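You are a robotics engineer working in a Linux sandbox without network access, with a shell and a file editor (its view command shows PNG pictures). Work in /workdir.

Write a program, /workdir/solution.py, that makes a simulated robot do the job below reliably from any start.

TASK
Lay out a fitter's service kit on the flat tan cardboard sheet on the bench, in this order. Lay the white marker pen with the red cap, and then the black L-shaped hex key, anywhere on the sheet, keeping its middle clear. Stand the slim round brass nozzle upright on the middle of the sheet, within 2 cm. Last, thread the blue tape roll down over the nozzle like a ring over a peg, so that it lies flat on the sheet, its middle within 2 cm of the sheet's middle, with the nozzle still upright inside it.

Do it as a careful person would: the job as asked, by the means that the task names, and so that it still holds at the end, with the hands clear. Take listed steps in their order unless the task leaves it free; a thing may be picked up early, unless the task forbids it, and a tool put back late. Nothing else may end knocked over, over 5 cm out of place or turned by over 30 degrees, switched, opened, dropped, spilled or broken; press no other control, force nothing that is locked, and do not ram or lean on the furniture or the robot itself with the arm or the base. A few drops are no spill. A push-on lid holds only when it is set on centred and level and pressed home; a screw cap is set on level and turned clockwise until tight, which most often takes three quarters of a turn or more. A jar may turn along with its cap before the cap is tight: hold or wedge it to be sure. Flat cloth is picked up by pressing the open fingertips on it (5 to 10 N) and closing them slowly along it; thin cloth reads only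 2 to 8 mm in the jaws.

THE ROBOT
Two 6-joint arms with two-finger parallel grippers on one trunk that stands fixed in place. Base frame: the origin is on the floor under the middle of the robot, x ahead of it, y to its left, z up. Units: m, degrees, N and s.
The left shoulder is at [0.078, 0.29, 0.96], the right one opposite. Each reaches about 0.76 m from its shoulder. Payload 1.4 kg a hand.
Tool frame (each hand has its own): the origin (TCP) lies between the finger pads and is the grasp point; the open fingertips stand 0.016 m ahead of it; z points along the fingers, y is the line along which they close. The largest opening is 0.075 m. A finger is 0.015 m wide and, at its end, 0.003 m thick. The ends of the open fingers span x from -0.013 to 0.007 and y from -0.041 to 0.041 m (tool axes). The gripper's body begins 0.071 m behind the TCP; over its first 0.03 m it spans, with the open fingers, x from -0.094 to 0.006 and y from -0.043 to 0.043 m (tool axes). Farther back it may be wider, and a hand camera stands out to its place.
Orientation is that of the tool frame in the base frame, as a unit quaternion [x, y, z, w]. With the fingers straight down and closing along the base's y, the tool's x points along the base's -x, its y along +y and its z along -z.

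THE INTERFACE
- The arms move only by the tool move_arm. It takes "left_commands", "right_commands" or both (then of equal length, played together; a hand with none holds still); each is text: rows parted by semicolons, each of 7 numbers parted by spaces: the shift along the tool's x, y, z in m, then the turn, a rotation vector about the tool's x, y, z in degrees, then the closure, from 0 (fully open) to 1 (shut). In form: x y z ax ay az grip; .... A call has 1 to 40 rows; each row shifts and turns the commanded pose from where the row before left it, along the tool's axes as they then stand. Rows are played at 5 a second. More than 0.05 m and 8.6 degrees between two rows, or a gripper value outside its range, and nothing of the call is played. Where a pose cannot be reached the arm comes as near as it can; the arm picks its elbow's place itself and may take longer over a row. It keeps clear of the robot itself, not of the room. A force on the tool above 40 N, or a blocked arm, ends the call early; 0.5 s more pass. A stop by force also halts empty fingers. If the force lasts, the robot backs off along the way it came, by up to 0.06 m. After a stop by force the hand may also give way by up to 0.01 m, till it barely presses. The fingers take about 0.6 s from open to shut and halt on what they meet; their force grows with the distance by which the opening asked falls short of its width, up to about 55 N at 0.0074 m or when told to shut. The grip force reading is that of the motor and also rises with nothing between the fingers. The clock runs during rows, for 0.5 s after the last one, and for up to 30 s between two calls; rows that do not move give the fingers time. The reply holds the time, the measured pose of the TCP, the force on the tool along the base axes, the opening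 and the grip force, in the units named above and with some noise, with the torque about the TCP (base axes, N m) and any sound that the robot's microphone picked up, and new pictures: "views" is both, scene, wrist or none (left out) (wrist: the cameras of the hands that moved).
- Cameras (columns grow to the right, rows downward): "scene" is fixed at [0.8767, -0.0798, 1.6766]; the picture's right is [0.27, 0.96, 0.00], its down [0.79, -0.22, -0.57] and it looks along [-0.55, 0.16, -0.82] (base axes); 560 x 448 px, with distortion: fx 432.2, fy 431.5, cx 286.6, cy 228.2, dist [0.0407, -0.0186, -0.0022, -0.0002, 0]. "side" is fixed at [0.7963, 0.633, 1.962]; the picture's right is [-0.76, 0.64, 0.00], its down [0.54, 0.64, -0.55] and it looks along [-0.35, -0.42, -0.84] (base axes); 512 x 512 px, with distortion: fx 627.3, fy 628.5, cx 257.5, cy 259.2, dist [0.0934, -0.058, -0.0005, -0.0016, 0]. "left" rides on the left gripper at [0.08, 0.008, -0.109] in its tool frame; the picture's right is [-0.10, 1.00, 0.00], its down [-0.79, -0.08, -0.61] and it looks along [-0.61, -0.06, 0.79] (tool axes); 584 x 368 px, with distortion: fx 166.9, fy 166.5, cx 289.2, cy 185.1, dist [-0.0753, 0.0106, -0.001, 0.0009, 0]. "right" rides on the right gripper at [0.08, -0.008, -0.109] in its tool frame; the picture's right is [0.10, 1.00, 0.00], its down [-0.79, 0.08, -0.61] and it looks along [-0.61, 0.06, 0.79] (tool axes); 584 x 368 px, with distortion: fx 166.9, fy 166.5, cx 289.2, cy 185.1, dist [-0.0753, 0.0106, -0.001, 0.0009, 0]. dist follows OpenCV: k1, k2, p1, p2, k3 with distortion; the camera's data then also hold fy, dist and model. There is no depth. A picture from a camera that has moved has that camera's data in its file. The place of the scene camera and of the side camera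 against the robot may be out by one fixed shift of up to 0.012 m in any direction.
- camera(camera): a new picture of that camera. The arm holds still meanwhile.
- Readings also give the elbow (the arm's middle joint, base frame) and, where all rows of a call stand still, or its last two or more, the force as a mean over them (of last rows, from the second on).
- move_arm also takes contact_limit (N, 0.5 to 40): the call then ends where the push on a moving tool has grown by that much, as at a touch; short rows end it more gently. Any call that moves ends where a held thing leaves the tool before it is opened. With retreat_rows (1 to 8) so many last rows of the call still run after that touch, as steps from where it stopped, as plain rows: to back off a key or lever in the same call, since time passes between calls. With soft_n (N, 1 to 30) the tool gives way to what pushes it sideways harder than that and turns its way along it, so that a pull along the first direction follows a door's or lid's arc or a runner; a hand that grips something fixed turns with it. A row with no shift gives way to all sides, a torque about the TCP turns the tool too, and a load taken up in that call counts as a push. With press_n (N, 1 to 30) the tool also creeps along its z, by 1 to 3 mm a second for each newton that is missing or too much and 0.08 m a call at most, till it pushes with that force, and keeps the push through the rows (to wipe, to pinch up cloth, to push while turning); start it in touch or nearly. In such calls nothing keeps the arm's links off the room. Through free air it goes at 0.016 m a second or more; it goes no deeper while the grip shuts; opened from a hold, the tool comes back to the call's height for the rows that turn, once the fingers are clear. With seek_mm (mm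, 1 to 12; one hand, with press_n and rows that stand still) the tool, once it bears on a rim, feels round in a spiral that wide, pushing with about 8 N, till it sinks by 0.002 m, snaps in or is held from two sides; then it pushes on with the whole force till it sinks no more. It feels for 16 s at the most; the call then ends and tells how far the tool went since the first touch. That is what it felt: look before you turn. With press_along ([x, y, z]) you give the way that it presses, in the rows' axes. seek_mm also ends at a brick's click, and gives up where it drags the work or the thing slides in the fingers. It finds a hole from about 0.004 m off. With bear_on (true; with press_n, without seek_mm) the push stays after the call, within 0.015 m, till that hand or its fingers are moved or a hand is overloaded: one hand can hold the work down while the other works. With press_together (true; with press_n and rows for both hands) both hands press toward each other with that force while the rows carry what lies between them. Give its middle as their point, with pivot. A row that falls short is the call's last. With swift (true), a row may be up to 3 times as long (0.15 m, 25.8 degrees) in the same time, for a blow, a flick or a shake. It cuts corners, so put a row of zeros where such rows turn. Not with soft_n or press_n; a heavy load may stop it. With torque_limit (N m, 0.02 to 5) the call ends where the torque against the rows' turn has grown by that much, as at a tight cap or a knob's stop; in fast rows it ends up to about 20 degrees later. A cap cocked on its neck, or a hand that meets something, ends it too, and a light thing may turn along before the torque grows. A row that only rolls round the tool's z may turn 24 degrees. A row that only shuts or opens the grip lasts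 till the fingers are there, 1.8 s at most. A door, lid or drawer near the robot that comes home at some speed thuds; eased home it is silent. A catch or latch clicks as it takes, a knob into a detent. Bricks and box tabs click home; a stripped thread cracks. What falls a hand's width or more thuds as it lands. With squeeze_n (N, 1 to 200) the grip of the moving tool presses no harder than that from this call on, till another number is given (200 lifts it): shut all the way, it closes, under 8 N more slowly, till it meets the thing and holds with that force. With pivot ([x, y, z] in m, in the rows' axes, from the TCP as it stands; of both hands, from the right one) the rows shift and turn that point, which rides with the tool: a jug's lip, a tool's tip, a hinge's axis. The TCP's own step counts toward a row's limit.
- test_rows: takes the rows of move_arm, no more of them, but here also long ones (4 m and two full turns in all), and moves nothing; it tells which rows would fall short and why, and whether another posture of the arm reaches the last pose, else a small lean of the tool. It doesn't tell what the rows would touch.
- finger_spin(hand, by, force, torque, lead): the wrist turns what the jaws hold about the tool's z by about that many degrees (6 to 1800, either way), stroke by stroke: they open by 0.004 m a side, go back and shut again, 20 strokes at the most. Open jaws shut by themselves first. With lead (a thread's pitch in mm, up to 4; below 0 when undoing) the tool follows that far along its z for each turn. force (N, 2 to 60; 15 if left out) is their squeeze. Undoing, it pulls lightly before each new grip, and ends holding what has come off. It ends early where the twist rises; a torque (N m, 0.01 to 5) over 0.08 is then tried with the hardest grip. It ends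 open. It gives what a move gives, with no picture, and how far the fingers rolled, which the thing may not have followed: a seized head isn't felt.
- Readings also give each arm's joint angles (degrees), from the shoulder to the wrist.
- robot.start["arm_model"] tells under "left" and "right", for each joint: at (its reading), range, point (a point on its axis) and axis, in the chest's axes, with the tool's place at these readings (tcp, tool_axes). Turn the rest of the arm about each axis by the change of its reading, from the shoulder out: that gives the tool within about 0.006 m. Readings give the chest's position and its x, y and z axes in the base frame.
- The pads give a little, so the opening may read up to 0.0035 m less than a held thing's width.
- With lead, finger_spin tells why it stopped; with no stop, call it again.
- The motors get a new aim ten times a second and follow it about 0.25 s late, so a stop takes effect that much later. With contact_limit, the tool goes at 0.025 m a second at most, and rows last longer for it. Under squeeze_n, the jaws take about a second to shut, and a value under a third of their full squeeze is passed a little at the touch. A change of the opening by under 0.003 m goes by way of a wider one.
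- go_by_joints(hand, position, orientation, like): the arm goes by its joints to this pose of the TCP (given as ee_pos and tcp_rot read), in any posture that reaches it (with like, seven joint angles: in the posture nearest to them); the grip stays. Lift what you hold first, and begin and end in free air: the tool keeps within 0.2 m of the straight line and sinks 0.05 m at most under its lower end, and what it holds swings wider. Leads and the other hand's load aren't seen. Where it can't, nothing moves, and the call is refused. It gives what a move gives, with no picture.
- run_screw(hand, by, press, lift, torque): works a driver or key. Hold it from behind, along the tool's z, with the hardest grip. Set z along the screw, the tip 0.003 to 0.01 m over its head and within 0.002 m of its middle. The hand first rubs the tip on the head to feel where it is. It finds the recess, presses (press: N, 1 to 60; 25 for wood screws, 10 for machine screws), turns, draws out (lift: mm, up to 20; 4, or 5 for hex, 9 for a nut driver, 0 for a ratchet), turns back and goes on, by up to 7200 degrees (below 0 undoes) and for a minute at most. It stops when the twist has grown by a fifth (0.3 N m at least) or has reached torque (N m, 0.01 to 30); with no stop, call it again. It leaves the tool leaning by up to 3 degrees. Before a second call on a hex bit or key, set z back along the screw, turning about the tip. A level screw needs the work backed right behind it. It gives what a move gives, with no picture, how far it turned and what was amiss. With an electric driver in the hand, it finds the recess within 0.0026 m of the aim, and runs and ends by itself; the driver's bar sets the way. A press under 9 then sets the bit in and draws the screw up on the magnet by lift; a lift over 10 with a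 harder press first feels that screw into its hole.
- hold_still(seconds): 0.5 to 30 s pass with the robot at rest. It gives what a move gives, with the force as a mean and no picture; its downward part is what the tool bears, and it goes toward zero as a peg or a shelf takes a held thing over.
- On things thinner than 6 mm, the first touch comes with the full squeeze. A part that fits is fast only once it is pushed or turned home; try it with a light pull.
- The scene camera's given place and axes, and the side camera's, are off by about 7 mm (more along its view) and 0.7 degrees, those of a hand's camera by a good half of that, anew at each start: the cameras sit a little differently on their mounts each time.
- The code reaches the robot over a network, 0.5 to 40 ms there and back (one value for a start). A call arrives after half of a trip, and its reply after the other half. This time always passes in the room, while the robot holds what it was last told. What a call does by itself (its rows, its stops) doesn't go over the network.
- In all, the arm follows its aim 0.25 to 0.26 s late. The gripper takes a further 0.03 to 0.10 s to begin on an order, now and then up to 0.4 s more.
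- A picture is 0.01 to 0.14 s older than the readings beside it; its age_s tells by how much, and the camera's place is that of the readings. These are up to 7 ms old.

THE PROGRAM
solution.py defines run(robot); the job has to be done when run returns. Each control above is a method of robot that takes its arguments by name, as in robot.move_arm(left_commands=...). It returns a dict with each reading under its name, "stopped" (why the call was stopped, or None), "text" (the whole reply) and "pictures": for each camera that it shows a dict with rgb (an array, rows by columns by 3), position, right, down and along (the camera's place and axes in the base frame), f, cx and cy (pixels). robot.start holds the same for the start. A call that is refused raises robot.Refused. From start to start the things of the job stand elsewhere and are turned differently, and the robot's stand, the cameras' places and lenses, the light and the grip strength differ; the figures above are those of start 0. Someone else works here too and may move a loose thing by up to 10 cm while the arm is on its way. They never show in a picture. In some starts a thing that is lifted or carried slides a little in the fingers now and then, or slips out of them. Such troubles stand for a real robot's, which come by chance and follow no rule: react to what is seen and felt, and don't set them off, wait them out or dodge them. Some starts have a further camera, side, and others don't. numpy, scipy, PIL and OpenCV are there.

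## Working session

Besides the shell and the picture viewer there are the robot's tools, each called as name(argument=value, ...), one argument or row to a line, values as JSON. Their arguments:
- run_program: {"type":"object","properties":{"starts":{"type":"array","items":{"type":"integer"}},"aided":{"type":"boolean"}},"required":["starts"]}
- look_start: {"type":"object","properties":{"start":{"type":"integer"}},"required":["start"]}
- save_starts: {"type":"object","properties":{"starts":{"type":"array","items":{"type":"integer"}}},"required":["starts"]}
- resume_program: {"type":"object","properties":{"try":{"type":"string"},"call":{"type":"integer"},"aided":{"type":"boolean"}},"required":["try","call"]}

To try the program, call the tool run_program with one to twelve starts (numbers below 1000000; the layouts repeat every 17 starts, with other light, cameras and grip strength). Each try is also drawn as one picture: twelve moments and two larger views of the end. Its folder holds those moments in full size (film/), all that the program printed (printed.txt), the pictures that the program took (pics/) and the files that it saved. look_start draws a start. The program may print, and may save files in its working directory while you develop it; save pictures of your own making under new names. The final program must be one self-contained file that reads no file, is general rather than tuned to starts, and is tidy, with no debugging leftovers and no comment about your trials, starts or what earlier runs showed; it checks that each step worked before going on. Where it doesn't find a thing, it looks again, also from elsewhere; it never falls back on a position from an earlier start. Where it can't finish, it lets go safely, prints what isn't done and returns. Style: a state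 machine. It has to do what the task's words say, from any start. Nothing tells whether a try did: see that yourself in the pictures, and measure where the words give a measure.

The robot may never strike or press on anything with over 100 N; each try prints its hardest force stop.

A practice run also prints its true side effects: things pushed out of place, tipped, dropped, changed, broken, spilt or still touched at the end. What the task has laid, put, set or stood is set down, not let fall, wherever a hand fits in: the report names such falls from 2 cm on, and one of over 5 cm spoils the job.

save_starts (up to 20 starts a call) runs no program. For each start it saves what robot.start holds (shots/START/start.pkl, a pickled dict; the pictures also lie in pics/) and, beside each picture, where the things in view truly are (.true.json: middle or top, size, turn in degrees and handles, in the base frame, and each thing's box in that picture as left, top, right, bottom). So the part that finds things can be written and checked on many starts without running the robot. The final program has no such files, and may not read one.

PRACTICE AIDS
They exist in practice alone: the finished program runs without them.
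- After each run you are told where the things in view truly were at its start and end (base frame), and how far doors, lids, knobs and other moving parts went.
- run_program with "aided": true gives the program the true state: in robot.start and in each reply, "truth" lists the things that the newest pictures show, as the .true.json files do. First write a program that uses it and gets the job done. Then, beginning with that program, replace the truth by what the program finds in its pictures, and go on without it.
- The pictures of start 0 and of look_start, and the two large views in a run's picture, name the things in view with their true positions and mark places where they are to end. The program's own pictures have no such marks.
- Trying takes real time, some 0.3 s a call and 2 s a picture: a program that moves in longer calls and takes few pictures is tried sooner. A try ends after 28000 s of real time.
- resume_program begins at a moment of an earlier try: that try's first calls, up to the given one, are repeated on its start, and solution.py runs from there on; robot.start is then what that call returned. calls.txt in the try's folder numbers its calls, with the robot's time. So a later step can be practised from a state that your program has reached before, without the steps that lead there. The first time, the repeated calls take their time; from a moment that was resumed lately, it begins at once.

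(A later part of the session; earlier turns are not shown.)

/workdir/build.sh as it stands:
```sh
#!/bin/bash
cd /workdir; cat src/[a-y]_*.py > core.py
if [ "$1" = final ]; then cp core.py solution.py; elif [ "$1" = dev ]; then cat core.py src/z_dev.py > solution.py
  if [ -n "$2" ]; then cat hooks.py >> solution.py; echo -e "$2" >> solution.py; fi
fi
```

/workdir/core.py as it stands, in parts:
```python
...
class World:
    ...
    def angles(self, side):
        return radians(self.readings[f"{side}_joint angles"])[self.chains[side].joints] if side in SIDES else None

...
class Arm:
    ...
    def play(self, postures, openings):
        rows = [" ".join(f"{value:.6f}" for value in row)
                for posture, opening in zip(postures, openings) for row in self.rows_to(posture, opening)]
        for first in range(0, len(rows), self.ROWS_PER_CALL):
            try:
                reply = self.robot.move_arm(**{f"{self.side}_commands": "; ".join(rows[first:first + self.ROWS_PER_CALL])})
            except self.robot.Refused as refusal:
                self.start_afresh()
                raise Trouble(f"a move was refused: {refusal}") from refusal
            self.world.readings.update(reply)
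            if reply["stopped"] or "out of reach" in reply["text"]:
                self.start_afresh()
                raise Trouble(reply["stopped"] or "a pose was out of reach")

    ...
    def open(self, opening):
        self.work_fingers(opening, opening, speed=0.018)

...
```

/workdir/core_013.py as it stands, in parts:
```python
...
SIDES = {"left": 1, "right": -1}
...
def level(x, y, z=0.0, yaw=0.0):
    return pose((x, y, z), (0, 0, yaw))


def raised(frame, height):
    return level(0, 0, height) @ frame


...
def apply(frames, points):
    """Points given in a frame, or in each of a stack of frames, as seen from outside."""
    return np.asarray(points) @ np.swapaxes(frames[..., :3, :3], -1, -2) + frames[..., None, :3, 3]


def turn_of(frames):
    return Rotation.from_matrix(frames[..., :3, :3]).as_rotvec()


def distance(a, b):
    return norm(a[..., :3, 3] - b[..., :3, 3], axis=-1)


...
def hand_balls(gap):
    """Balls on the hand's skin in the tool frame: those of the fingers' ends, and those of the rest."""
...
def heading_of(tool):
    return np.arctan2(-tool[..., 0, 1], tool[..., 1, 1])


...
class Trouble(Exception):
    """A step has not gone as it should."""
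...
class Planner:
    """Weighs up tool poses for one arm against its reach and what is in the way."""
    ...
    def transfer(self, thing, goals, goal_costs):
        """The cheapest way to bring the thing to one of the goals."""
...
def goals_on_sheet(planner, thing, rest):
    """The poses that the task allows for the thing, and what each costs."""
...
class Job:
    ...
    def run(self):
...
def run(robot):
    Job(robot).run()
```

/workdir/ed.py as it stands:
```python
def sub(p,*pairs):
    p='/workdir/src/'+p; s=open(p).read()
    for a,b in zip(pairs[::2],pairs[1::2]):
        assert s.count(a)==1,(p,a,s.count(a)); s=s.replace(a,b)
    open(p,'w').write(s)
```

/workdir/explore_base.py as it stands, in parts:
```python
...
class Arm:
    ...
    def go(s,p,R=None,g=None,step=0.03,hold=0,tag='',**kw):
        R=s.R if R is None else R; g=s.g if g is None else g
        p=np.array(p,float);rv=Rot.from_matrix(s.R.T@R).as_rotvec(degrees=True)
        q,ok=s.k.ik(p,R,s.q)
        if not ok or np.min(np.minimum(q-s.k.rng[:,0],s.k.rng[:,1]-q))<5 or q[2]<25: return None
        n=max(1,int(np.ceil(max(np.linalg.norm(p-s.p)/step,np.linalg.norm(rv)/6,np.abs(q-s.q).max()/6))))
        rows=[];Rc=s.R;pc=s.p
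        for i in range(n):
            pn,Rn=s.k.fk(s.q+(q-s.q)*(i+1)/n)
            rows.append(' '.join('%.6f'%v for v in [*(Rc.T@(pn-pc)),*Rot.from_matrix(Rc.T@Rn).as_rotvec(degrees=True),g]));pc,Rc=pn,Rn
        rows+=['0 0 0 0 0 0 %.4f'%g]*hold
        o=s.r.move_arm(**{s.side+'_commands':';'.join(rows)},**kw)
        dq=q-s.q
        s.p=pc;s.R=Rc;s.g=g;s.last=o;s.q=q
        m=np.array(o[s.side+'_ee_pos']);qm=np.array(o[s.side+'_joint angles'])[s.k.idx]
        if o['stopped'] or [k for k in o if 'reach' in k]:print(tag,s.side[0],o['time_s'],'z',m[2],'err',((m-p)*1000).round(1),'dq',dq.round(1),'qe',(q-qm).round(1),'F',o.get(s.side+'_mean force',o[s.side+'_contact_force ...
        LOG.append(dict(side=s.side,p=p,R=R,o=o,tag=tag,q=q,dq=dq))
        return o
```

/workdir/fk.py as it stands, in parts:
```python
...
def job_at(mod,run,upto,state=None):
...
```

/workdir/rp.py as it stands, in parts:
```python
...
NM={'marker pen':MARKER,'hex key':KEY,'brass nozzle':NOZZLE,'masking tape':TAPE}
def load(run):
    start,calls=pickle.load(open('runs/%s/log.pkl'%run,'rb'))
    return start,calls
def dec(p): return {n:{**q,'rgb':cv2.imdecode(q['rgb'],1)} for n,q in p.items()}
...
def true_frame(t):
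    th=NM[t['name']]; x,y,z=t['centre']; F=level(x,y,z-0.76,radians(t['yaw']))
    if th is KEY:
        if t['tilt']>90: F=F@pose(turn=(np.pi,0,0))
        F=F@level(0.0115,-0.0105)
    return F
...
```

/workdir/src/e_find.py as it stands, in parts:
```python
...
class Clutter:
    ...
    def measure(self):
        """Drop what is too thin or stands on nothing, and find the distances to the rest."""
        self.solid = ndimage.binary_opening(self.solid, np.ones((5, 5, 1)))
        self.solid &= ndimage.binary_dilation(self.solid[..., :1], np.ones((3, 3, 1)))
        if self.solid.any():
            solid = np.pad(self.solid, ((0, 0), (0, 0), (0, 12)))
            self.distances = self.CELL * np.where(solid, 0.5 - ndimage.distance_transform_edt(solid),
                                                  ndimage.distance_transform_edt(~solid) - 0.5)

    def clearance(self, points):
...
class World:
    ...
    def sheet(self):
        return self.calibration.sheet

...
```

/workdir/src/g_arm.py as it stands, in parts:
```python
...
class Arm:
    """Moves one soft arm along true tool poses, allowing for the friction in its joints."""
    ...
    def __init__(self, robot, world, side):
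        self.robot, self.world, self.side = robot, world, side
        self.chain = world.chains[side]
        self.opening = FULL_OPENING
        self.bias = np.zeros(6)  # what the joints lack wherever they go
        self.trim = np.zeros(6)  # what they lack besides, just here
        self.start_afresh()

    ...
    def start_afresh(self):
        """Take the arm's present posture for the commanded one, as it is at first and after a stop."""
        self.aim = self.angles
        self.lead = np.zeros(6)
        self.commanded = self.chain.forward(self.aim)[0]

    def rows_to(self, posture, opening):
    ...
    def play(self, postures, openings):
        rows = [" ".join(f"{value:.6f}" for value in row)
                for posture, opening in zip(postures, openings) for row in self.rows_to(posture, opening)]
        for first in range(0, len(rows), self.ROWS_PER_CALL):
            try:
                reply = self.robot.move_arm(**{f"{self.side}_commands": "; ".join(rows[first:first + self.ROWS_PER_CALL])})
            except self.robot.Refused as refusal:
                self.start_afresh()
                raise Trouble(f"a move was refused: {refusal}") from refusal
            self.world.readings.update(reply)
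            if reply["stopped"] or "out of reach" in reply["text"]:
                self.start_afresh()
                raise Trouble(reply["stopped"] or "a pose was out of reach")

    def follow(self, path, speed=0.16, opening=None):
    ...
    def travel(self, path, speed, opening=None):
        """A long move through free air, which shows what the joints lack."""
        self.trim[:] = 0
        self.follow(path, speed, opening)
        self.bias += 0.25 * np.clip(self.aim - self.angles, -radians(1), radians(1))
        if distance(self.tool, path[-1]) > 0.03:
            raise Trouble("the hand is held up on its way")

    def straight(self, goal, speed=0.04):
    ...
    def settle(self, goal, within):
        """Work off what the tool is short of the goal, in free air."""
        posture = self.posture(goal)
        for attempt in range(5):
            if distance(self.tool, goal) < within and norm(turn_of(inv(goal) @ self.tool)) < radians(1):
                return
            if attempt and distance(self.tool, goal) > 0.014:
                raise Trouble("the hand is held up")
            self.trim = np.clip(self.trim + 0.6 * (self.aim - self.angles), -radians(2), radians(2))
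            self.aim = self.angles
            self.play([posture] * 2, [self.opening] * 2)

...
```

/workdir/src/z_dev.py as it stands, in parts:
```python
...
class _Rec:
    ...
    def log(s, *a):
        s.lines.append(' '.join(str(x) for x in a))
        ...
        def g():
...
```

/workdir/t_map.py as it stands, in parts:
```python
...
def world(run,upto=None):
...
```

run_program(
  starts=[41,67,70,72,77,81],
  aided=true,
)

```text
start 41: the program ran to its end; ended at 411 s after 333 calls; force stops 0; side effects: none; picture: runs/015_start41/film.png
truly, at the start (base frame, m): marker pen middle [0.524, 0.36, 0.769], turned -120.0 degrees; corrugated layer pad middle [0.47, 0.0, 0.761], turned 0.0 degrees; hex key middle [0.378, -0.298, 0.762], turned -113.0 degrees; brass nozzle middle [0.592, -0.317, 0.785], turned 0.0 degrees; masking tape middle [0.403, 0.25, 0.772], turned 173.0 degrees; brass fitting middle [0.659, 0.136, 0.807], turned -139.0 degrees; brass fitting middle [0.66, 0.172, 0.807], turned -26.0 degrees; bench carton front flap middle [0.604, -0.425, 0.84], turned to 258.0 degrees (shut 0.0, open 240.0); brass fitting middle [0.66, 0.278, 0.807], turned 157.0 degrees
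truly, at the end (base frame, m): marker pen middle [0.477, 0.133, 0.771], turned 165.0 degrees; corrugated layer pad middle [0.477, -0.001, 0.761], turned -1.0 degrees; hex key middle [0.455, -0.134, 0.765], turned 165.0 degrees; brass nozzle middle [0.476, -0.004, 0.788], turned -106.0 degrees; masking tape middle [0.473, 0.002, 0.775], turned -140.0 degrees; bench carton front flap middle [0.615, -0.423, 0.84], turned to 259.0 degrees (shut 0.0, open 240.0); brass fitting middle [0.66, 0.425, 0.807], turned 164.0 degrees; brass fitting middle [0.659, 0.461, 0.807], turned 40.0 degrees; brass fitting middle [0.659, 0.388, 0.807], turned 160.0 degrees; brass fitting middle [0.659, 0.498, 0.807], turned 161.0 degrees; brass fitting middle [0.66, 0.351, 0.807], turned 157.0 degrees; brass fitting middle [0.66, 0.535, 0.807], turned 90.0 degrees; brass fitting middle [0.659, 0.314, 0.807], turned -80.0 degrees; brass fitting middle [0.66, 0.278, 0.807], turned 157.0 degrees
truly, parts that move: bench carton front flap turns from 0 (shut) to 240 (open) degrees: 258 at the start, 258 to 259 on the way, 259 at the end; bench carton left flap turns from 0 (shut) to 240 (open) degrees: 255 at the start, 255 to 255.5 on the way, 255.5 at the end; bench carton right flap turns from 0 (shut) to 240 (open) degrees: 255 at the start, 255 to 255.1 on the way, 255.1 at the end; bench carton back flap turns from 0 (shut) to 240 (open) degrees: 258 at the start, 258 to 258.1 on the way, 258.1 at the end
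GRASP: TEST drop
GRASP: TEST drop
GRASP: the brass nozzle is not in the hand
GRASP: a pose is out of reach
GRASP: TEST drop
DESCEND: the tape roll is not between the fingers
CARRY: the brass nozzle is no longer in its place
The kit is laid out.

start 67: the program ran to its end; ended at 325 s after 263 calls; force stops 0; side effects: none; picture: runs/015_start67/film.png
truly, at the start (base frame, m): marker pen middle [0.51, 0.274, 0.769], turned 159.0 degrees; corrugated layer pad middle [0.52, -0.1, 0.761], turned 0.0 degrees; hex key middle [0.469, -0.332, 0.762], turned -130.0 degrees; brass nozzle middle [0.629, -0.401, 0.785], turned 86.0 degrees; masking tape middle [0.48, 0.148, 0.772], turned -169.0 degrees
truly, at the end (base frame, m): marker pen middle [0.518, 0.024, 0.772], turned -180.0 degrees; corrugated layer pad middle [0.523, -0.104, 0.761], turned 1.0 degrees; hex key middle [0.531, -0.227, 0.765], turned 165.0 degrees; brass nozzle middle [0.524, -0.108, 0.788], turned 165.0 degrees; masking tape middle [0.518, -0.102, 0.775], turned -163.0 degrees; bench carton front flap middle [0.654, -0.525, 0.84], turned to 258.0 degrees (shut 0.0, open 240.0)
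truly, parts that move: bench carton front flap turns from 0 (shut) to 240 (open) degrees: 258 at the start, 258 to 258 on the way, 258 at the end; bench carton left flap turns from 0 (shut) to 240 (open) degrees: 255 at the start, 255 to 255 on the way, 255 at the end; bench carton right flap turns from 0 (shut) to 240 (open) degrees: 255 at the start, 255 to 255 on the way, 255 at the end; bench carton back flap turns from 0 (shut) to 240 (open) degrees: 258 at the start, 258 to 258 on the way, 258 at the end
GRASP: TEST drop
GRASP: TEST drop
GRASP: TEST drop
GRASP: TEST drop
The kit is laid out.

start 70: the program ran to its end; ended at 280 s after 230 calls; force stops 0; side effects: none; picture: runs/015_start70/film.png
truly, at the start (base frame, m): marker pen middle [0.472, 0.461, 0.769], turned 155.0 degrees; corrugated layer pad middle [0.498, 0.005, 0.761], turned -1.0 degrees; hex key middle [0.434, -0.407, 0.762], turned -152.0 degrees; brass nozzle middle [0.455, -0.232, 0.785], turned -44.0 degrees; masking tape middle [0.449, 0.333, 0.772], turned -179.0 degrees; brass fitting middle [0.71, 0.172, 0.807], turned -26.0 degrees; brass fitting middle [0.709, 0.136, 0.807], turned -139.0 degrees; brass fitting middle [0.71, 0.278, 0.807], turned 157.0 degrees; brass fitting middle [0.709, 0.314, 0.807], turned -80.0 degrees; brass fitting middle [0.71, 0.351, 0.807], turned 157.0 degrees; brass fitting middle [0.746, 0.173, 0.807], turned -150.0 degrees; brass fitting middle [0.747, 0.136, 0.807], turned 159.0 degrees; brass fitting middle [0.746, 0.277, 0.807], turned 28.0 degrees; brass fitting middle [0.709, 0.388, 0.807], turned 160.0 degrees
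truly, at the end (base frame, m): marker pen middle [0.507, 0.124, 0.772], turned 164.0 degrees; corrugated layer pad middle [0.507, 0.016, 0.761], turned -2.0 degrees; hex key middle [0.512, -0.108, 0.765], turned 163.0 degrees; brass nozzle middle [0.504, 0.019, 0.788], turned 37.0 degrees; masking tape middle [0.498, 0.026, 0.775], turned -127.0 degrees; bench carton front flap middle [0.654, -0.425, 0.84], turned to 258.0 degrees (shut 0.0, open 240.0)
truly, parts that move: bench carton front flap turns from 0 (shut) to 240 (open) degrees: 258 at the start, 258 to 258 on the way, 258 at the end; bench carton left flap turns from 0 (shut) to 240 (open) degrees: 255 at the start, 255 to 255 on the way, 255 at the end; bench carton right flap turns from 0 (shut) to 240 (open) degrees: 255 at the start, 255 to 255 on the way, 255 at the end
GRASP: TEST drop
GRASP: TEST drop
GRASP: TEST drop
GRASP: TEST drop
The kit is laid out.

start 72: the program ran to its end; ended at 356 s after 235 calls; force stops 4, the hardest at 40 N; side effects: hex key was dropped, not set down; hex key was let fall 6 cm into its place; picture: runs/015_start72/film.png
truly, at the start (base frame, m): marker pen middle [0.482, 0.318, 0.769], turned -131.0 degrees; corrugated layer pad middle [0.524, -0.104, 0.761], turned 174.0 degrees; hex key middle [0.594, -0.447, 0.762], turned 43.0 degrees; brass nozzle middle [0.544, -0.301, 0.785], turned -71.0 degrees; masking tape middle [0.511, 0.168, 0.772], turned -168.0 degrees
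truly, at the end (base frame, m): marker pen middle [0.532, 0.009, 0.771], turned 158.0 degrees; corrugated layer pad middle [0.524, -0.104, 0.761], turned 174.0 degrees; hex key middle [0.527, -0.271, 0.764], turned 17.0 degrees; brass nozzle middle [0.544, -0.301, 0.785], turned -71.0 degrees; masking tape middle [0.511, 0.168, 0.772], turned -168.0 degrees; checked parts tray middle [0.82, -0.13, 0.793], turned -90.0 degrees; bench carton front flap middle [0.672, -0.527, 0.84], turned to 258.0 degrees (shut 0.0, open 240.0); brass fitting middle [0.709, 0.036, 0.807], turned -139.0 degrees; brass fitting middle [0.747, 0.036, 0.807], turned 159.0 degrees; bench carton left flap middle [0.85, -0.428, 0.844], turned to 255.2 degrees (shut 0.0, open 240.0); brass fitting middle [0.71, 0.072, 0.807], turned -26.0 degrees; brass fitting middle [0.783, 0.036, 0.807], turned -142.0 degrees; brass fitting middle [0.746, 0.073, 0.807], turned -150.0 degrees; brass fitting middle [0.857, -0.002, 0.807], turned -43.0 degrees; brass fitting middle [0.82, 0.035, 0.807], turned -85.0 degrees; brass fitting middle [0.783, 0.072, 0.807], turned 160.0 degrees
truly, parts that move: bench carton front flap turns from 0 (shut) to 240 (open) degrees: 258 at the start, 258 to 258 on the way, 258 at the end; bench carton left flap turns from 0 (shut) to 240 (open) degrees: 255 at the start, 255 to 255.2 on the way, 255.2 at the end; bench carton right flap turns from 0 (shut) to 240 (open) degrees: 255 at the start, 255 to 255 on the way, 255 at the end
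GRASP: TEST drop
GRASP: the hand is held up
GRASP: the hand is held up
RECOVER: a pose was out of reach
DESCEND: the hand is held up
DESCEND: the hand is held up
DESCEND: the hand is held up
DESCEND: the hand is held up
DESCEND: the hand is held up
DESCEND: the hand is held up
APPROACH: the hand is held up on its way
APPROACH: the hand is held up on its way
APPROACH: the hand is held up on its way
APPROACH: the hand is held up on its way
APPROACH: the hand is held up on its way
APPROACH: the hand is held up on its way
APPROACH: the hand is held up on its way
APPROACH: a pose is out of reach
APPROACH: the hand is held up on its way
RECOVER: stopped in row 2 (right hand): the force on the tool passed its limit at 40 N (the readings are from after the stop); the commanded pose is now the measured one
GRASP: TEST drop
RECOVER: stopped in row 4 (right hand): the force on the tool passed its limit at 40 N (the readings are from after the stop); the commanded pose is now the measured one
RECOVER: stopped in row 5 (right hand): the force on the tool passed its limit at 40 N (the readings are from after the stop); the commanded pose is now the measured one
RECOVER: a pose is out of reach
RECOVER: a pose is out of reach
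RECOVER: stopped in row 5 (right hand): the force on the tool passed its limit at 40 N (the readings are from after the stop); the commanded pose is now the measured one
Not done: hex key, brass nozzle, tape roll

start 77: the program ran to its end; ended at 311 s after 245 calls; force stops 0; side effects: marker pen was let fall 4 cm into its place; picture: runs/015_start77/film.png
truly, at the start (base frame, m): marker pen middle [0.517, 0.416, 0.769], turned 123.0 degrees; corrugated layer pad middle [0.475, -0.008, 0.761], turned -14.0 degrees; hex key middle [0.466, -0.369, 0.762], turned 97.0 degrees; brass nozzle middle [0.595, -0.325, 0.785], turned -139.0 degrees; masking tape middle [0.448, 0.243, 0.772], turned -96.0 degrees
truly, at the end (base frame, m): marker pen middle [0.514, 0.112, 0.771], turned 168.0 degrees; corrugated layer pad middle [0.492, -0.004, 0.761], turned -14.0 degrees; hex key middle [0.445, -0.117, 0.765], turned 166.0 degrees; brass nozzle middle [0.495, -0.002, 0.788], turned -18.0 degrees; masking tape middle [0.489, -0.005, 0.775], turned -94.0 degrees; bench carton front flap middle [0.654, -0.425, 0.84], turned to 258.0 degrees (shut 0.0, open 240.0)
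truly, parts that move: bench carton front flap turns from 0 (shut) to 240 (open) degrees: 258 at the start, 258 to 258 on the way, 258 at the end; bench carton left flap turns from 0 (shut) to 240 (open) degrees: 255 at the start, 255 to 255 on the way, 255 at the end; bench carton right flap turns from 0 (shut) to 240 (open) degrees: 255 at the start, 255 to 255 on the way, 255 at the end; bench carton back flap turns from 0 (shut) to 240 (open) degrees: 258 at the start, 258 to 258 on the way, 258 at the end
GRASP: TEST drop
GRASP: TEST drop
GRASP: TEST drop
GRASP: TEST drop
The kit is laid out.

start 81: the program ran to its end; ended at 399 s after 311 calls; force stops 1, the hardest at 40 N; side effects: none; picture: runs/015_start81/film.png
truly, at the start (base frame, m): marker pen middle [0.42, 0.486, 0.769], turned 125.0 degrees; corrugated layer pad middle [0.442, -0.019, 0.761], turned -2.0 degrees; hex key middle [0.385, -0.257, 0.762], turned 49.0 degrees; brass nozzle middle [0.543, -0.279, 0.785], turned 179.0 degrees; masking tape middle [0.392, 0.262, 0.772], turned -101.0 degrees; brass fitting middle [0.659, 0.136, 0.807], turned -139.0 degrees; brass fitting middle [0.66, 0.172, 0.807], turned -26.0 degrees; brass fitting middle [0.66, 0.278, 0.807], turned 157.0 degrees
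truly, at the end (base frame, m): marker pen middle [0.442, -0.119, 0.771], turned 175.0 degrees; corrugated layer pad middle [0.446, -0.021, 0.761], turned -4.0 degrees; hex key middle [0.467, 0.099, 0.765], turned -3.0 degrees; brass nozzle middle [0.446, -0.022, 0.788], turned 95.0 degrees; masking tape middle [0.438, -0.016, 0.775], turned -109.0 degrees; bench carton front flap middle [0.604, -0.425, 0.84], turned to 258.0 degrees (shut 0.0, open 240.0); brass fitting middle [0.66, 0.425, 0.807], turned 164.0 degrees; brass fitting middle [0.659, 0.461, 0.807], turned 40.0 degrees; brass fitting middle [0.659, 0.388, 0.807], turned 160.0 degrees; brass fitting middle [0.659, 0.498, 0.807], turned 161.0 degrees; brass fitting middle [0.66, 0.351, 0.807], turned 157.0 degrees; brass fitting middle [0.66, 0.535, 0.807], turned 90.0 degrees; brass fitting middle [0.659, 0.314, 0.807], turned -80.0 degrees; brass fitting middle [0.66, 0.278, 0.807], turned 157.0 degrees
truly, parts that move: bench carton front flap turns from 0 (shut) to 240 (open) degrees: 258 at the start, 258 to 258 on the way, 258 at the end; bench carton left flap turns from 0 (shut) to 240 (open) degrees: 255 at the start, 255 to 255 on the way, 255 at the end; bench carton right flap turns from 0 (shut) to 240 (open) degrees: 255 at the start, 255 to 255 on the way, 255 at the end
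GRASP: TEST drop
DESCEND: the hex key is not between the fingers
GRASP: TEST drop
GRASP: TEST drop
APPROACH: a pose is out of reach
GRASP: the hand is held up
RECOVER: stopped in row 3 (right hand): the force on the tool passed its limit at 40 N (the readings are from after the stop); the commanded pose is now the measured one
GRASP: TEST drop
The kit is laid out.
```

```bash
cd /workdir && head -1 runs/015_start72/log.txt | cut -c1-220; grep -E " hex " runs/015_start72/log.txt | cut -c1-190 | head -24; echo; grep -E " bra " runs/015_start81/log.txt | cut -c1-190 | sed -n 4,22p
```

```text
#15 28s cpu3.0 survey  l sheet(522 -104 3 y-6 t0)tap(511 167 13 y-2 t0) mar(484 320 9 y-131 t0) bra(543 -298 25 y-2 t0) hex(603 -446 2 y43 t0) -> CHOOSE
#69 90s cpu0.3 plan hex r target(612 -407 16 h-47 t25 r-0) open 0.022 -> APPROACH
#74 100s cpu0.6 approach hex r at(608 -445 2 y44 t0) TRUE(610 -447 2 y43 t0) -> DESCEND
#81 107s cpu0.1 descend hex r at(607 -444 2 y44 t0) TRUE(610 -447 2 y43 t0) -> GRASP
#82 108s cpu0.0 grasp hex r tool(630 -408 42 h-46 t28 r2) off[15. -4. 25.] gap 22.2 held(623 -448 28 y44 t4) TRUE(610 -447 2 y43 t0) -> TROUBLE the hand is held up
#86 112s cpu0.6 recover hex r at(609 -447 3 y44 t0) TRUE(610 -447 2 y43 t0) -> CHOOSE
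#86 112s cpu0.3 plan hex r target(617 -407 16 h-46 t25 r-0) open 0.022 -> APPROACH
#89 114s cpu0.5 approach hex r at(607 -448 3 y44 t0) TRUE(610 -447 2 y43 t0) -> DESCEND
#92 118s cpu0.1 descend hex r at(606 -447 3 y44 t0) TRUE(610 -447 2 y43 t0) -> GRASP
#93 119s cpu0.0 grasp hex r tool(626 -410 36 h-46 t27 r2) off[12. -2. 20.] gap 22.3 held(618 -450 23 y44 t3) TRUE(610 -447 2 y43 t0) -> TROUBLE the hand is held up
#94 121s cpu0.0 recover hex r  TRUE(610 -447 2 y43 t0) -> TROUBLE a pose was out of reach
#98 125s cpu0.7 recover hex r at(606 -447 3 y44 t0) TRUE(610 -447 2 y43 t0) -> CHOOSE
#98 125s cpu0.3 plan hex r target(594 -466 16 h-136 t-10 r0) open 0.020 -> APPROACH
#101 132s cpu0.8 approach hex r at(605 -448 3 y43 t0) TRUE(610 -447 2 y43 t0) -> DESCEND
#103 135s cpu0.0 descend hex r at(605 -448 3 y43 t0) TRUE(610 -447 2 y43 t0) -> TROUBLE the hand is held up
#107 139s cpu0.9 recover hex r at(606 -447 3 y43 t0) TRUE(610 -447 2 y43 t0) -> CHOOSE
#107 139s cpu0.3 plan hex r target(587 -472 15 h43 t40 r0) open 0.020 -> APPROACH
#111 150s cpu0.7 approach hex r at(607 -443 3 y43 t0) TRUE(610 -447 2 y43 t0) -> DESCEND
#113 153s cpu0.0 descend hex r at(607 -443 3 y43 t0) TRUE(610 -447 2 y43 t0) -> TROUBLE the hand is held up
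#117 157s cpu0.9 recover hex r at(611 -440 3 y44 t0) TRUE(610 -447 2 y43 t0) -> CHOOSE
#117 157s cpu0.3 plan hex r target(620 -400 16 h-46 t25 r-0) open 0.022 -> APPROACH
#120 163s cpu0.7 approach hex r at(607 -445 3 y44 t0) TRUE(610 -447 2 y43 t0) -> DESCEND
#122 166s cpu0.0 descend hex r at(607 -445 3 y44 t0) TRUE(610 -447 2 y43 t0) -> TROUBLE the hand is held up
#126 171s cpu1.0 recover hex r at(604 -448 2 y42 t0) TRUE(610 -447 2 y43 t0) -> CHOOSE
#126 171s cpu0.3 plan hex r target(592 -467 16 h-138 t-10 r0) open 0.020 -> APPROACH

#160 210s cpu0.5 grasp bra r tool(492 -166 98 h42 t5 r-15) off[  54. -143.   71.] gap 0.0 held(496 -162 98 y36 t25) TRUE(542 -279 66 y179 t1) INH[  47. -106.   57.] -> TROUBLE TEST drop
#164 213s cpu0.6 recover bra r  TRUE(595 -143 11 y23 t97) -> CHOOSE
#170 221s cpu1.0 search bra l sheet(441 -19 3 y-2 t0)tap(390 262 12 y7 t0) mar(443 -124 12 y175 t0) hex(469 91 6 y-1 t0) bra(594 -143 11 y-58 t97) -> CHOOSE
#170 221s cpu3.5 plan bra r target(584 -128 16 h122 t-35 r0) open 0.032 DETOUR -> APPROACH
#171 228s cpu0.1 approach bra r at(594 -143 11 y-58 t97) TRUE(595 -143 11 y23 t97) -> TROUBLE a pose is out of reach
#175 231s cpu0.3 recover bra r  TRUE(595 -143 11 y23 t97) -> CHOOSE
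#180 235s cpu0.9 search bra l sheet(441 -19 3 y-2 t0)tap(390 262 12 y3 t0) mar(442 -125 12 y175 t0) hex(469 91 6 y-1 t0) bra(593 -143 11 y-59 t97) -> CHOOSE
#180 235s cpu3.0 plan bra r target(591 -149 22 h-59 t10 r24) open 0.034 DETOUR -> APPROACH
#184 246s cpu0.6 approach bra r at(593 -139 11 y-64 t97) TRUE(595 -143 11 y23 t97) -> DESCEND
#187 250s cpu0.1 descend bra r at(592 -140 11 y-64 t97) TRUE(595 -143 11 y23 t97) -> GRASP
#188 251s cpu0.0 grasp bra r tool(591 -144 67 h-63 t9 r26) off[ 2.  2. 44.] gap 33.4 held(594 -138 55 y-45 t96) TRUE(595 -143 11 y23 t97) -> TROUBLE the hand is held up
#189 252s cpu0.0 recover bra r  TRUE(595 -143 11 y23 t97) -> TROUBLE stopped in row 3 (right hand): the force on the tool passed its limit at 40 N (the readings are from after the stop); the
#193 256s cpu0.3 recover bra r at(594 -141 11 y-64 t97) TRUE(595 -143 11 y23 t97) -> CHOOSE
#193 256s cpu2.8 plan bra r target(589 -140 21 h-64 t40 r24) open 0.034 DETOUR -> APPROACH
#196 262s cpu0.5 approach bra r at(592 -140 11 y-64 t97) TRUE(595 -143 11 y23 t97) -> DESCEND
#199 265s cpu0.1 descend bra r at(592 -140 11 y-64 t97) TRUE(595 -143 11 y23 t97) -> GRASP
#213 279s cpu0.3 grasp bra r tool(584 -149 56 h-66 t39 r23) off[-3. -9. 34.] gap 20.8 held(586 -143 44 y-78 t96) TRUE(589 -148 44 y23 t90) INH[-5.  1.  4.] -> CARRY
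#216 282s cpu0.6 carry bra r tool(436 -225 59 h-60 t39 r23) off[-2.  1. 37.] gap 20.8 held(438 -219 48 y-69 t97) TRUE(442 -224 48 y29 t91) INH[-5.  1.  4.] -> SET_DOWN
#224 291s cpu0.1 set_down bra r tool(446 -225 21 h-60 t40 r26) off[ 8.  1. -1.] gap 20.7 held(448 -219 10 y-46 t98) -> RELEASE
```

View /workdir/runs/015_start72/film.png

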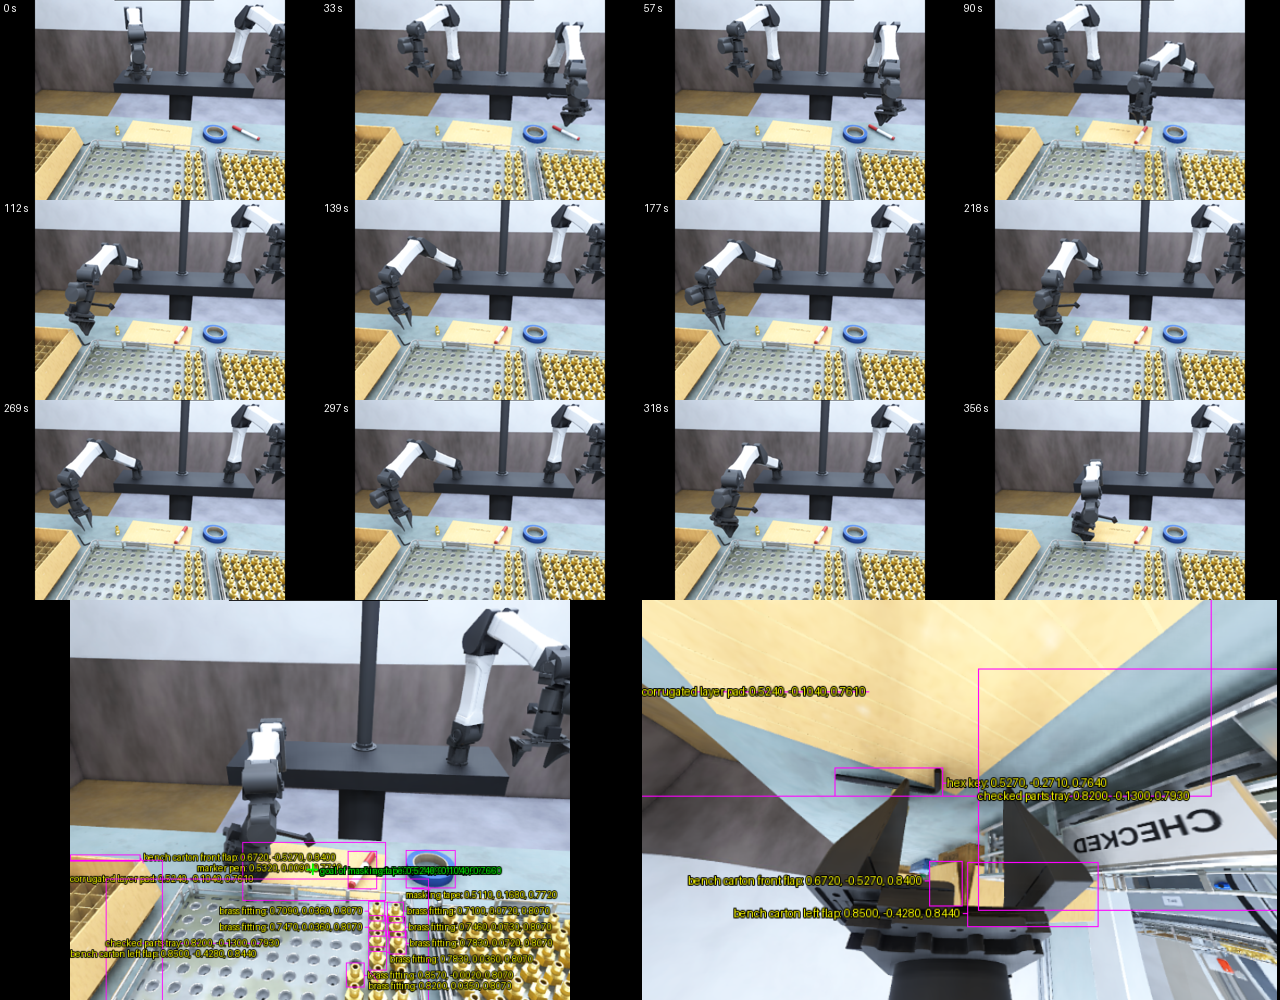

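```bash
cd /workdir && python - <<'E'
from rp import *
s,c=load('015_start72')
for i in list(range(74,84))+list(range(89,104)):
    n,kw,o,st=c[i]; side='right'
    if n!='camera': print(i,st[:5],len(kw.get(side+'_commands','').split(';')),np.round(np.array(o[side+'_ee_pos'])*1000),np.round(o[side+'_contact_force']),np.round(o[side+'_joint angles']))
print(c[93][2]['text'][:600]); print(list(c[93][2].keys()))
import glob,re,collections
cnt=collections.Counter()
for f in glob.glob('runs/01[3-5]*/log.pkl'):
    for n,kw,o,st in pickle.load(open(f,'rb'))[1]:
        if n=='move_arm': cnt[re.sub(r'[-\d.]+','N',o['text'].split('time_s')[0]).replace('left','right')[:260]]+=1
for k,v in cnt.most_common(): print(v,repr(k))
E
cat t_map.py | head -30; python t_map.py 015_start72 015_start81
```

```text
74 desce 3 [ 623. -410.  834.] [-9.  1. -1.] [ -9.  61.   0.  47.  47. 104.  35.]
75 desce 2 [ 618. -409.  824.] [ 3. -1.  0.] [ -9.  62.   0.  48.  46. 104.  35.]
76 desce 2 [ 622. -411.  836.] [-5.  1. -2.] [ -9.  62.   0.  46.  48. 105.  36.]
77 desce 2 [ 620. -412.  827.] [15. -2. -1.] [-10.  62.   0.  48.  46. 104.  35.]
78 desce 2 [ 620. -409.  831.] [-1. -0. -2.] [ -9.  61.   0.  47.  47. 104.  35.]
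79 desce 6 [ 635. -413.  812.] [ 6. -2.  6.] [ -9.  62.   0.  51.  38. 105.  36.]
81 grasp 2 [ 634. -413.  810.] [3. 0. 8.] [ -9.  62.   0.  52.  37. 105.  36.]
82 recov 6 [ 632. -413.  807.] [-0.  0.  7.] [ -9.  62.   0.  53.  37. 105.  36.]
83 recov 8 [ 632. -413.  851.] [-2.  0. -2.] [ -9.  60.   0.  46.  46. 105.  36.]
89 desce 3 [ 619. -413.  829.] [16. -2. -1.] [-10.  62.   0.  47.  47. 104.  35.]
90 desce 6 [ 628. -415.  806.] [ 8. -1.  5.] [-10.  62.   0.  52.  39. 105.  35.]
92 grasp 2 [ 631. -416.  804.] [2. 0. 6.] [-10.  62.   0.  52.  38. 105.  35.]
93 recov 6 [ 633. -415.  807.] [ 4. -1.  1.] [-10.  62.   0.  53.  37. 105.  35.]
94 recov 6 [ 624. -412.  786.] [6. 0. 4.] [-10.  59.   0.  65.  26. 105.  35.]
95 recov 10 [ 600. -408.  819.] [ 0.  0. -2.] [-10.  50.   0.  72.  28. 105.  35.]
98 appro 23 [ 577. -475.  822.] [ 3. -1.  1.] [-26.  58.   0.  57.  56.  80. 112.]
101 desce 4 [ 573. -472.  798.] [-7.  3.  1.] [-26.  60.   0.  59.  54.  80. 113.]
102 desce 2 [ 569. -467.  786.] [-7.  2.  1.] [-25.  62.   0.  58.  55.  81. 114.]
103 recov 6 [ 569. -467.  786.] [-2.  0.  1.] [-25.  62.   0.  58.  55.  81. 114.]
time_s: 121.0
left_ee_pos: [0.2733, 0.4349, 0.9557]
left_tcp_rot: [-0.005, 0.998, -0.008, 0.067]
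left_contact_force: [-1.6, -1.5, -0.1]
left_mean force: [-0.95, -1.41, -0.89]
left_wrist_torque: [0.06, 0.02, 0.03]
left_finger_gap: 0.0748
left_finger_force: 0.0
left_joint angles: [-30.4, -1.6, 0.0, 110.8, 64.5, 85.4, -29.6]
left_elbow: [0.0706, 0.3063, 1.2249]
right_ee_pos: [0.6332, -0.4154, 0.807]
right_tcp_rot: [0.397, 0.876, -0.067, 0.266]
right_contact_force: [3.6, -0.8, 0.7]
right_mean force: [3.36, -0.56, 1.01]
right_wrist_torque: [-0.04, -0.17, -0.02]
right_finger_gap: 0.0254
right_finger
['stopped', 'text', 'time_s', 'left_ee_pos', 'left_tcp_rot', 'left_contact_force', 'left_mean force', 'left_wrist_torque', 'left_finger_gap', 'left_finger_force', 'left_joint angles', 'left_elbow', 'right_ee_pos', 'right_tcp_rot', 'right_contact_force', 'right_mean force', 'right_wrist_torque', 'right_finger_gap', 'right_finger_force', 'right_joint angles', 'right_elbow', 'right hand out of reach, approached as far as the arm can', "right joints allow a turn about the tool's z of", 'chest position', 'chest axes', 'truth', 'pictures']
4057 ''
from rp import *
def world(run,upto=None):
    views=[]
    for i,st,vs,w,tr in replay(run,upto or 10**9):
        if st.startswith('survey'):
            views+=vs
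            if vs[0].name not in SIDES:
                w.map_out(views)
                if not upto: break
    return w,views,tr
if __name__=='__main__':
    ims=[]
    for run in sys.argv[1:]:
        w,views,tr=world(run); S=w.clutter.solid
        H=(S*np.arange(1,S.shape[2]+1)).max(2); im=cv2.applyColorMap((H*19).astype(np.uint8),cv2.COLORMAP_JET); k=6
        im=cv2.resize(im,None,fx=k,fy=k,interpolation=cv2.INTER_NEAREST)
        for t in tr.values():
            if 'size' in t:
                P=apply(level(*t['centre'],radians(t['yaw'])),np.array([(-1,-1,0),(1,-1,0),(1,1,0),(-1,1,0)])*np.array(t['size'])/2)
                cv2.polylines(im,[(((P[:,:2]-WORK_AREA[0])/0.01+0.5)*k)[:,::-1].astype(np.int32)],True,(255,255,255),1)
        ims.append(im[15*k:])
    cv2.imwrite('v/a.png',np.vstack(ims))
```

View /workdir/v/a.png

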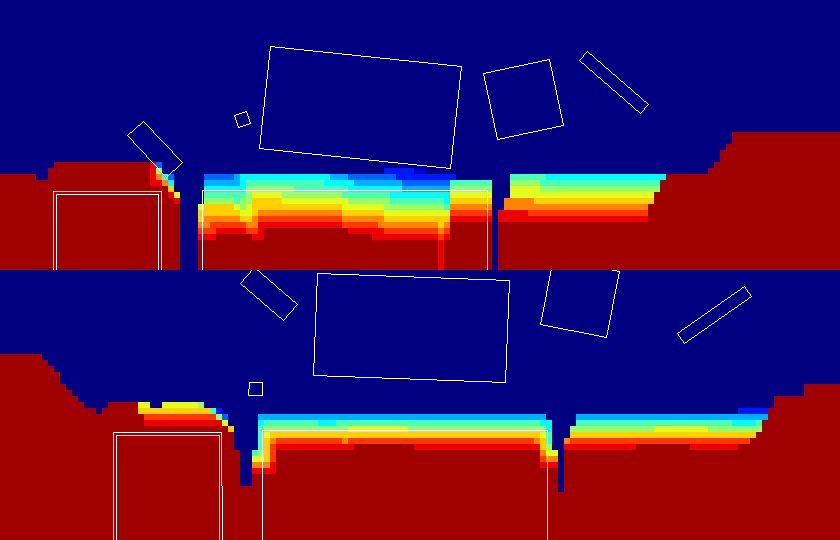

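```bash
cd /workdir && python - <<'E'
from rp import *
s,c=load('015_start72'); o=c[93][2]
print({k:v for k,v in o.items() if 'reach' in k or 'allow' in k})
seen={}
for n,kw,o,st in c:
    for t in o.get('truth') or []:
        if 'size' in t: seen[t['name']]=(t['centre'],t['size'],t['yaw'])
print({k:v for k,v in seen.items() if k not in NM})
s,c=load('015_start81')
for i in [170,171,180]+list(range(184,191)):
    n,kw,o,st=c[i]; side='right'
    if n!='camera': print(i,st[:5],list(kw)[0][:4],len(kw.get(side+'_commands','').split(';')),np.round(np.array(o[side+'_ee_pos'])*1000),np.round(o[side+'_contact_force']),np.round(o[side+'_joint angles']))
ims=[]
for i in (181,182,183,186):
    n,kw,o,st=c[i]
    for k,p in dec(o.get('pictures') or {}).items(): ims.append(cv2.resize(p['rgb'],(int(p['rgb'].shape[1]*368/p['rgb'].shape[0]),368)))
cv2.imwrite('v/a.png',np.hstack(ims)[...,::-1])
E
```

```text
{'right hand out of reach, approached as far as the arm can': "row 1 (row 1: the arm can't take that pose from this posture; short by 0.0 m and 5.0 degrees)", "right joints allow a turn about the tool's z of": [80.0, -160.0]}
{'corrugated layer pad': ([0.524, -0.104, 0.761], [0.17, 0.32, 0.003], 174.0), 'brass fitting': ([0.783, 0.072, 0.807], [0.03, 0.026, 0.05], 160.0), 'checked parts tray': ([0.82, -0.13, 0.793], [0.476, 0.316, 0.066], -90.0), 'bench carton': ([0.847, -0.531, 0.822], [0.18, 0.33, 0.125], -92.0), 'cardboard divider': ([0.847, -0.531, 0.792], [0.17, 0.32, 0.058], -91.0)}
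170 appro left 1 [ 271. -438.  962.] [ 1.  0. -2.] [-30.  -1.   0. 109.  66.  88. -29.]
171 recov righ 8 [ 271. -439.  965.] [ 1.  1. -3.] [-30.  -2.   0. 109.  67.  88. -29.]
180 appro left 1 [ 271. -440.  969.] [ 2.  0. -1.] [-30.  -2.   0. 108.  67.  88. -29.]
184 desce righ 3 [ 593. -143.  836.] [ 0. -1.  2.] [14. 47.  0. 76. 30. 95. 79.]
185 desce righ 7 [ 594. -144.  833.] [-7. -3. 16.] [13. 47.  0. 78. 27. 93. 78.]
187 grasp righ 2 [ 594. -144.  831.] [-8. -6. 22.] [13. 47.  0. 79. 26. 93. 78.]
188 recov righ 8 [ 594. -143.  834.] [-1.  0.  1.] [13. 46.  0. 78. 26. 93. 78.]
189 recov righ 8 [ 597. -145.  817.] [-4. -2.  1.] [13. 48.  0. 79. 24. 94. 79.]
190 recov righ 5 [ 597. -145.  844.] [ 0. -0. -3.] [13. 46.  0. 77. 29. 94. 79.]
```

View /workdir/v/a.png

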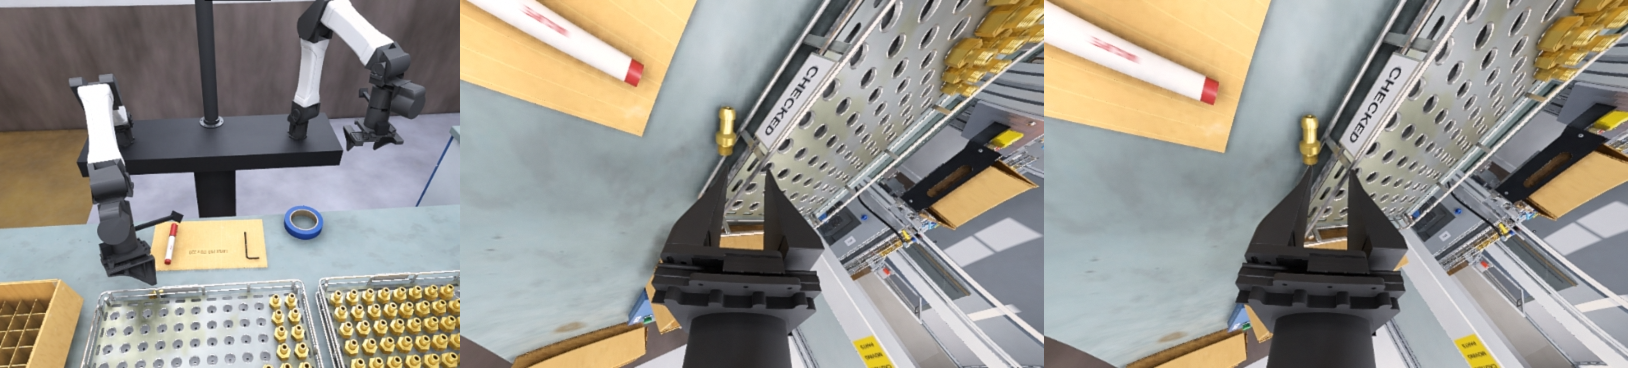

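```bash
cd /workdir && python - <<'E'
from ed import sub
sub('g_arm.py','''            if reply["stopped"] or "out of reach" in reply["text"]:
                self.start_afresh()
                raise Trouble(reply["stopped"] or "a pose was out of reach")
''','''            if reply["stopped"]:
                self.start_afresh()
                raise Trouble(reply["stopped"])

    def check_free(self, goal, within):
        """If the hand is so far short of the goal, something is in its way: stop pushing."""
        if distance(self.tool, goal) > within:
            self.trim[:] = 0
            self.play([self.angles], [self.opening])
            raise Trouble("the hand is held up")
''','''        self.bias += 0.25 * np.clip(self.aim - self.angles, -radians(1), radians(1))
        if distance(self.tool, path[-1]) > 0.03:
            raise Trouble("the hand is held up on its way")
''','''        self.check_free(path[-1], 0.025)
        self.bias = np.clip(self.bias + 0.25 * (self.aim - self.angles), -radians(1), radians(1))
''','''        for attempt in range(5):
            if distance(self.tool, goal) < within and norm(turn_of(inv(goal) @ self.tool)) < radians(1):
                return
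            if attempt and distance(self.tool, goal) > 0.014:
                raise Trouble("the hand is held up")
''','''        for _ in range(5):
            if distance(self.tool, goal) < within and norm(turn_of(inv(goal) @ self.tool)) < radians(1):
                return
            self.check_free(goal, 0.016)
''','''        self.aim = self.angles
        self.lead = np.zeros(6)
''','''        self.aim = self.angles
        self.lead = np.zeros(6)  # the way that each joint last went
        self.trim = np.zeros(6)  # what the joints lack just here, beyond their bias
''','''        self.trim = np.zeros(6)  # what they lack besides, just here
''','')
sub('e_find.py','''            solid = np.pad(self.solid, ((0, 0), (0, 0), (0, 12)))
            self.distances = self.CELL * np.where(solid, 0.5 - ndimage.distance_transform_edt(solid),
                                                  ndimage.distance_transform_edt(~solid) - 0.5)
''','''            depth = np.pad(ndimage.distance_transform_edt(self.solid), ((0, 0), (0, 0), (0, 12)))
            self.distances = self.CELL * np.where(depth, 0.5 - depth, ndimage.distance_transform_edt(depth == 0) - 0.5)
''')
E
./build.sh dev
cat > t1.py <<'E'
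import core_013 as C, fk, numpy as np, sys
from multiprocessing import Pool
def one(run):
    D=[];B=[];T=[]; f=C.Arm.settle; g=C.Arm.travel
    def settle(s,goal,w): D.append(C.distance(s.tool,goal)); f(s,goal,w)
    def travel(s,path,*a): g(s,path,*a); B.append(abs(s.bias).max()); T.append(C.distance(s.tool,path[-1]))
    C.Arm.settle=settle; C.Arm.travel=travel
    fk.job_at(C,run,200); C.Arm.settle=f; C.Arm.travel=g
    return run,'settle max %.1f travel max %.1f bias max %.2f'%(max(D)*1000,max(T)*1000,np.degrees(max(B)))
with Pool(2) as P:
    for r in P.imap(one,['013_start%d'%s for s in (51,53,55,57,58,59,60,64)]): print(*r)
E
cat > t_grip.py <<'E'
# chosen grips against the true carton and tray
from t_map import *
import glob,os
from multiprocessing import Pool
def boxd(P,t,grow=(0,0,0)):
    q=abs(apply(inv(level(t['centre'][0],t['centre'][1],t['centre'][2]-.76,radians(t['yaw']))),P))-np.array(t['size'])/2-grow
    return norm(np.maximum(q,0),axis=1)+np.minimum(q.max(1),0)
def one(run):
    w,views,tr=world(run); out=run[:3]+run[9:]+':'
    for k,th in NM.items():
        if th not in w.places: w.places[th]=true_frame(tr[k]); out+=' (unseen)'
        if w.places[th][0,3]<w.sheet[0,3]+.04: continue
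        goals=goals_on_sheet(Planner(w,ignoring={th}),th,th.rests[0])
        t=min((Planner(w,s,{th}).transfer(th,*goals) for s in SIDES),key=lambda t:t.cost); T=t.pick
        b=np.vstack(hand_balls(t.grip.opening)); P=np.vstack([apply(raised(T,h),b[:,:3]) for h in (0,.02,.04,.06)]); r=np.tile(b[:,3],4)
        d=[(boxd(P,tr[n],g)-r).min()*1000 if n in tr else 99 for n,g in (('bench carton',(.015,.015,0)),('checked parts tray',(0,0,0)))]
        if min(d)<25: out+=' %s h%.0f t%.0f o%.0f c%.0f carton %.0f tray %.0f;'%(th.name[:3],np.degrees(heading_of(T)),np.degrees(np.arctan2(-T[2,0],-T[2,2])),t.grip.opening*1000,t.cost,*d)
    return out
runs=[os.path.basename(d) for d in sorted(glob.glob('runs/0*')) if int(os.path.basename(d)[:3])>=9 and int(d.split('t')[-1])%17 in (4,7,12,15,16)]
with Pool(2) as P:
    for r in P.imap(one,runs): print(r)
E
export OMP_NUM_THREADS=1 OPENBLAS_NUM_THREADS=1; python t1.py; python t_grip.py
```

```text
013_start51 settle max 4.7 travel max 6.9 bias max 0.47
013_start53 settle max 4.3 travel max 6.7 bias max 0.44
013_start55 settle max 6.0 travel max 7.1 bias max 0.38
013_start57 settle max 3.9 travel max 6.8 bias max 0.42
013_start58 settle max 5.9 travel max 7.3 bias max 0.40
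013_start59 settle max 4.0 travel max 4.6 bias max 0.43
013_start60 settle max 5.2 travel max 6.7 bias max 0.29
013_start64 settle max 4.9 travel max 7.8 bias max 0.37
00912: bra h-20 t35 o50 c0 carton 20 tray 43;
01024: bra h-40 t35 o38 c10 carton 5 tray 14;
01032: bra h-30 t35 o50 c4 carton 5 tray 24;
01033: bra h-20 t45 o50 c1 carton 28 tray 24;
01221: hex h43 t40 o20 c7 carton 15 tray 109;
01241: bra h-40 t30 o50 c9 carton 3 tray 9;
01246: bra h-21 t35 o50 c0 carton 24 tray 47;
01249: bra h-39 t40 o50 c9 carton 11 tray 25;
01250: bra h-39 t45 o38 c2 carton 28 tray 23;
01355: hex h44 t40 o20 c6 carton 15 tray 109;
01358: bra h-50 t40 o50 c8 carton 8 tray 6;
01421: hex h43 t40 o20 c8 carton 14 tray 108;
01441: bra h-40 t30 o50 c9 carton 3 tray 10;
01449: bra h-39 t40 o50 c9 carton 12 tray 25;
01467:
01541: bra h-40 t30 o50 c9 carton 3 tray 10;
01567:
01572: hex h-47 t30 o22 c11 carton -3 tray 31;
```

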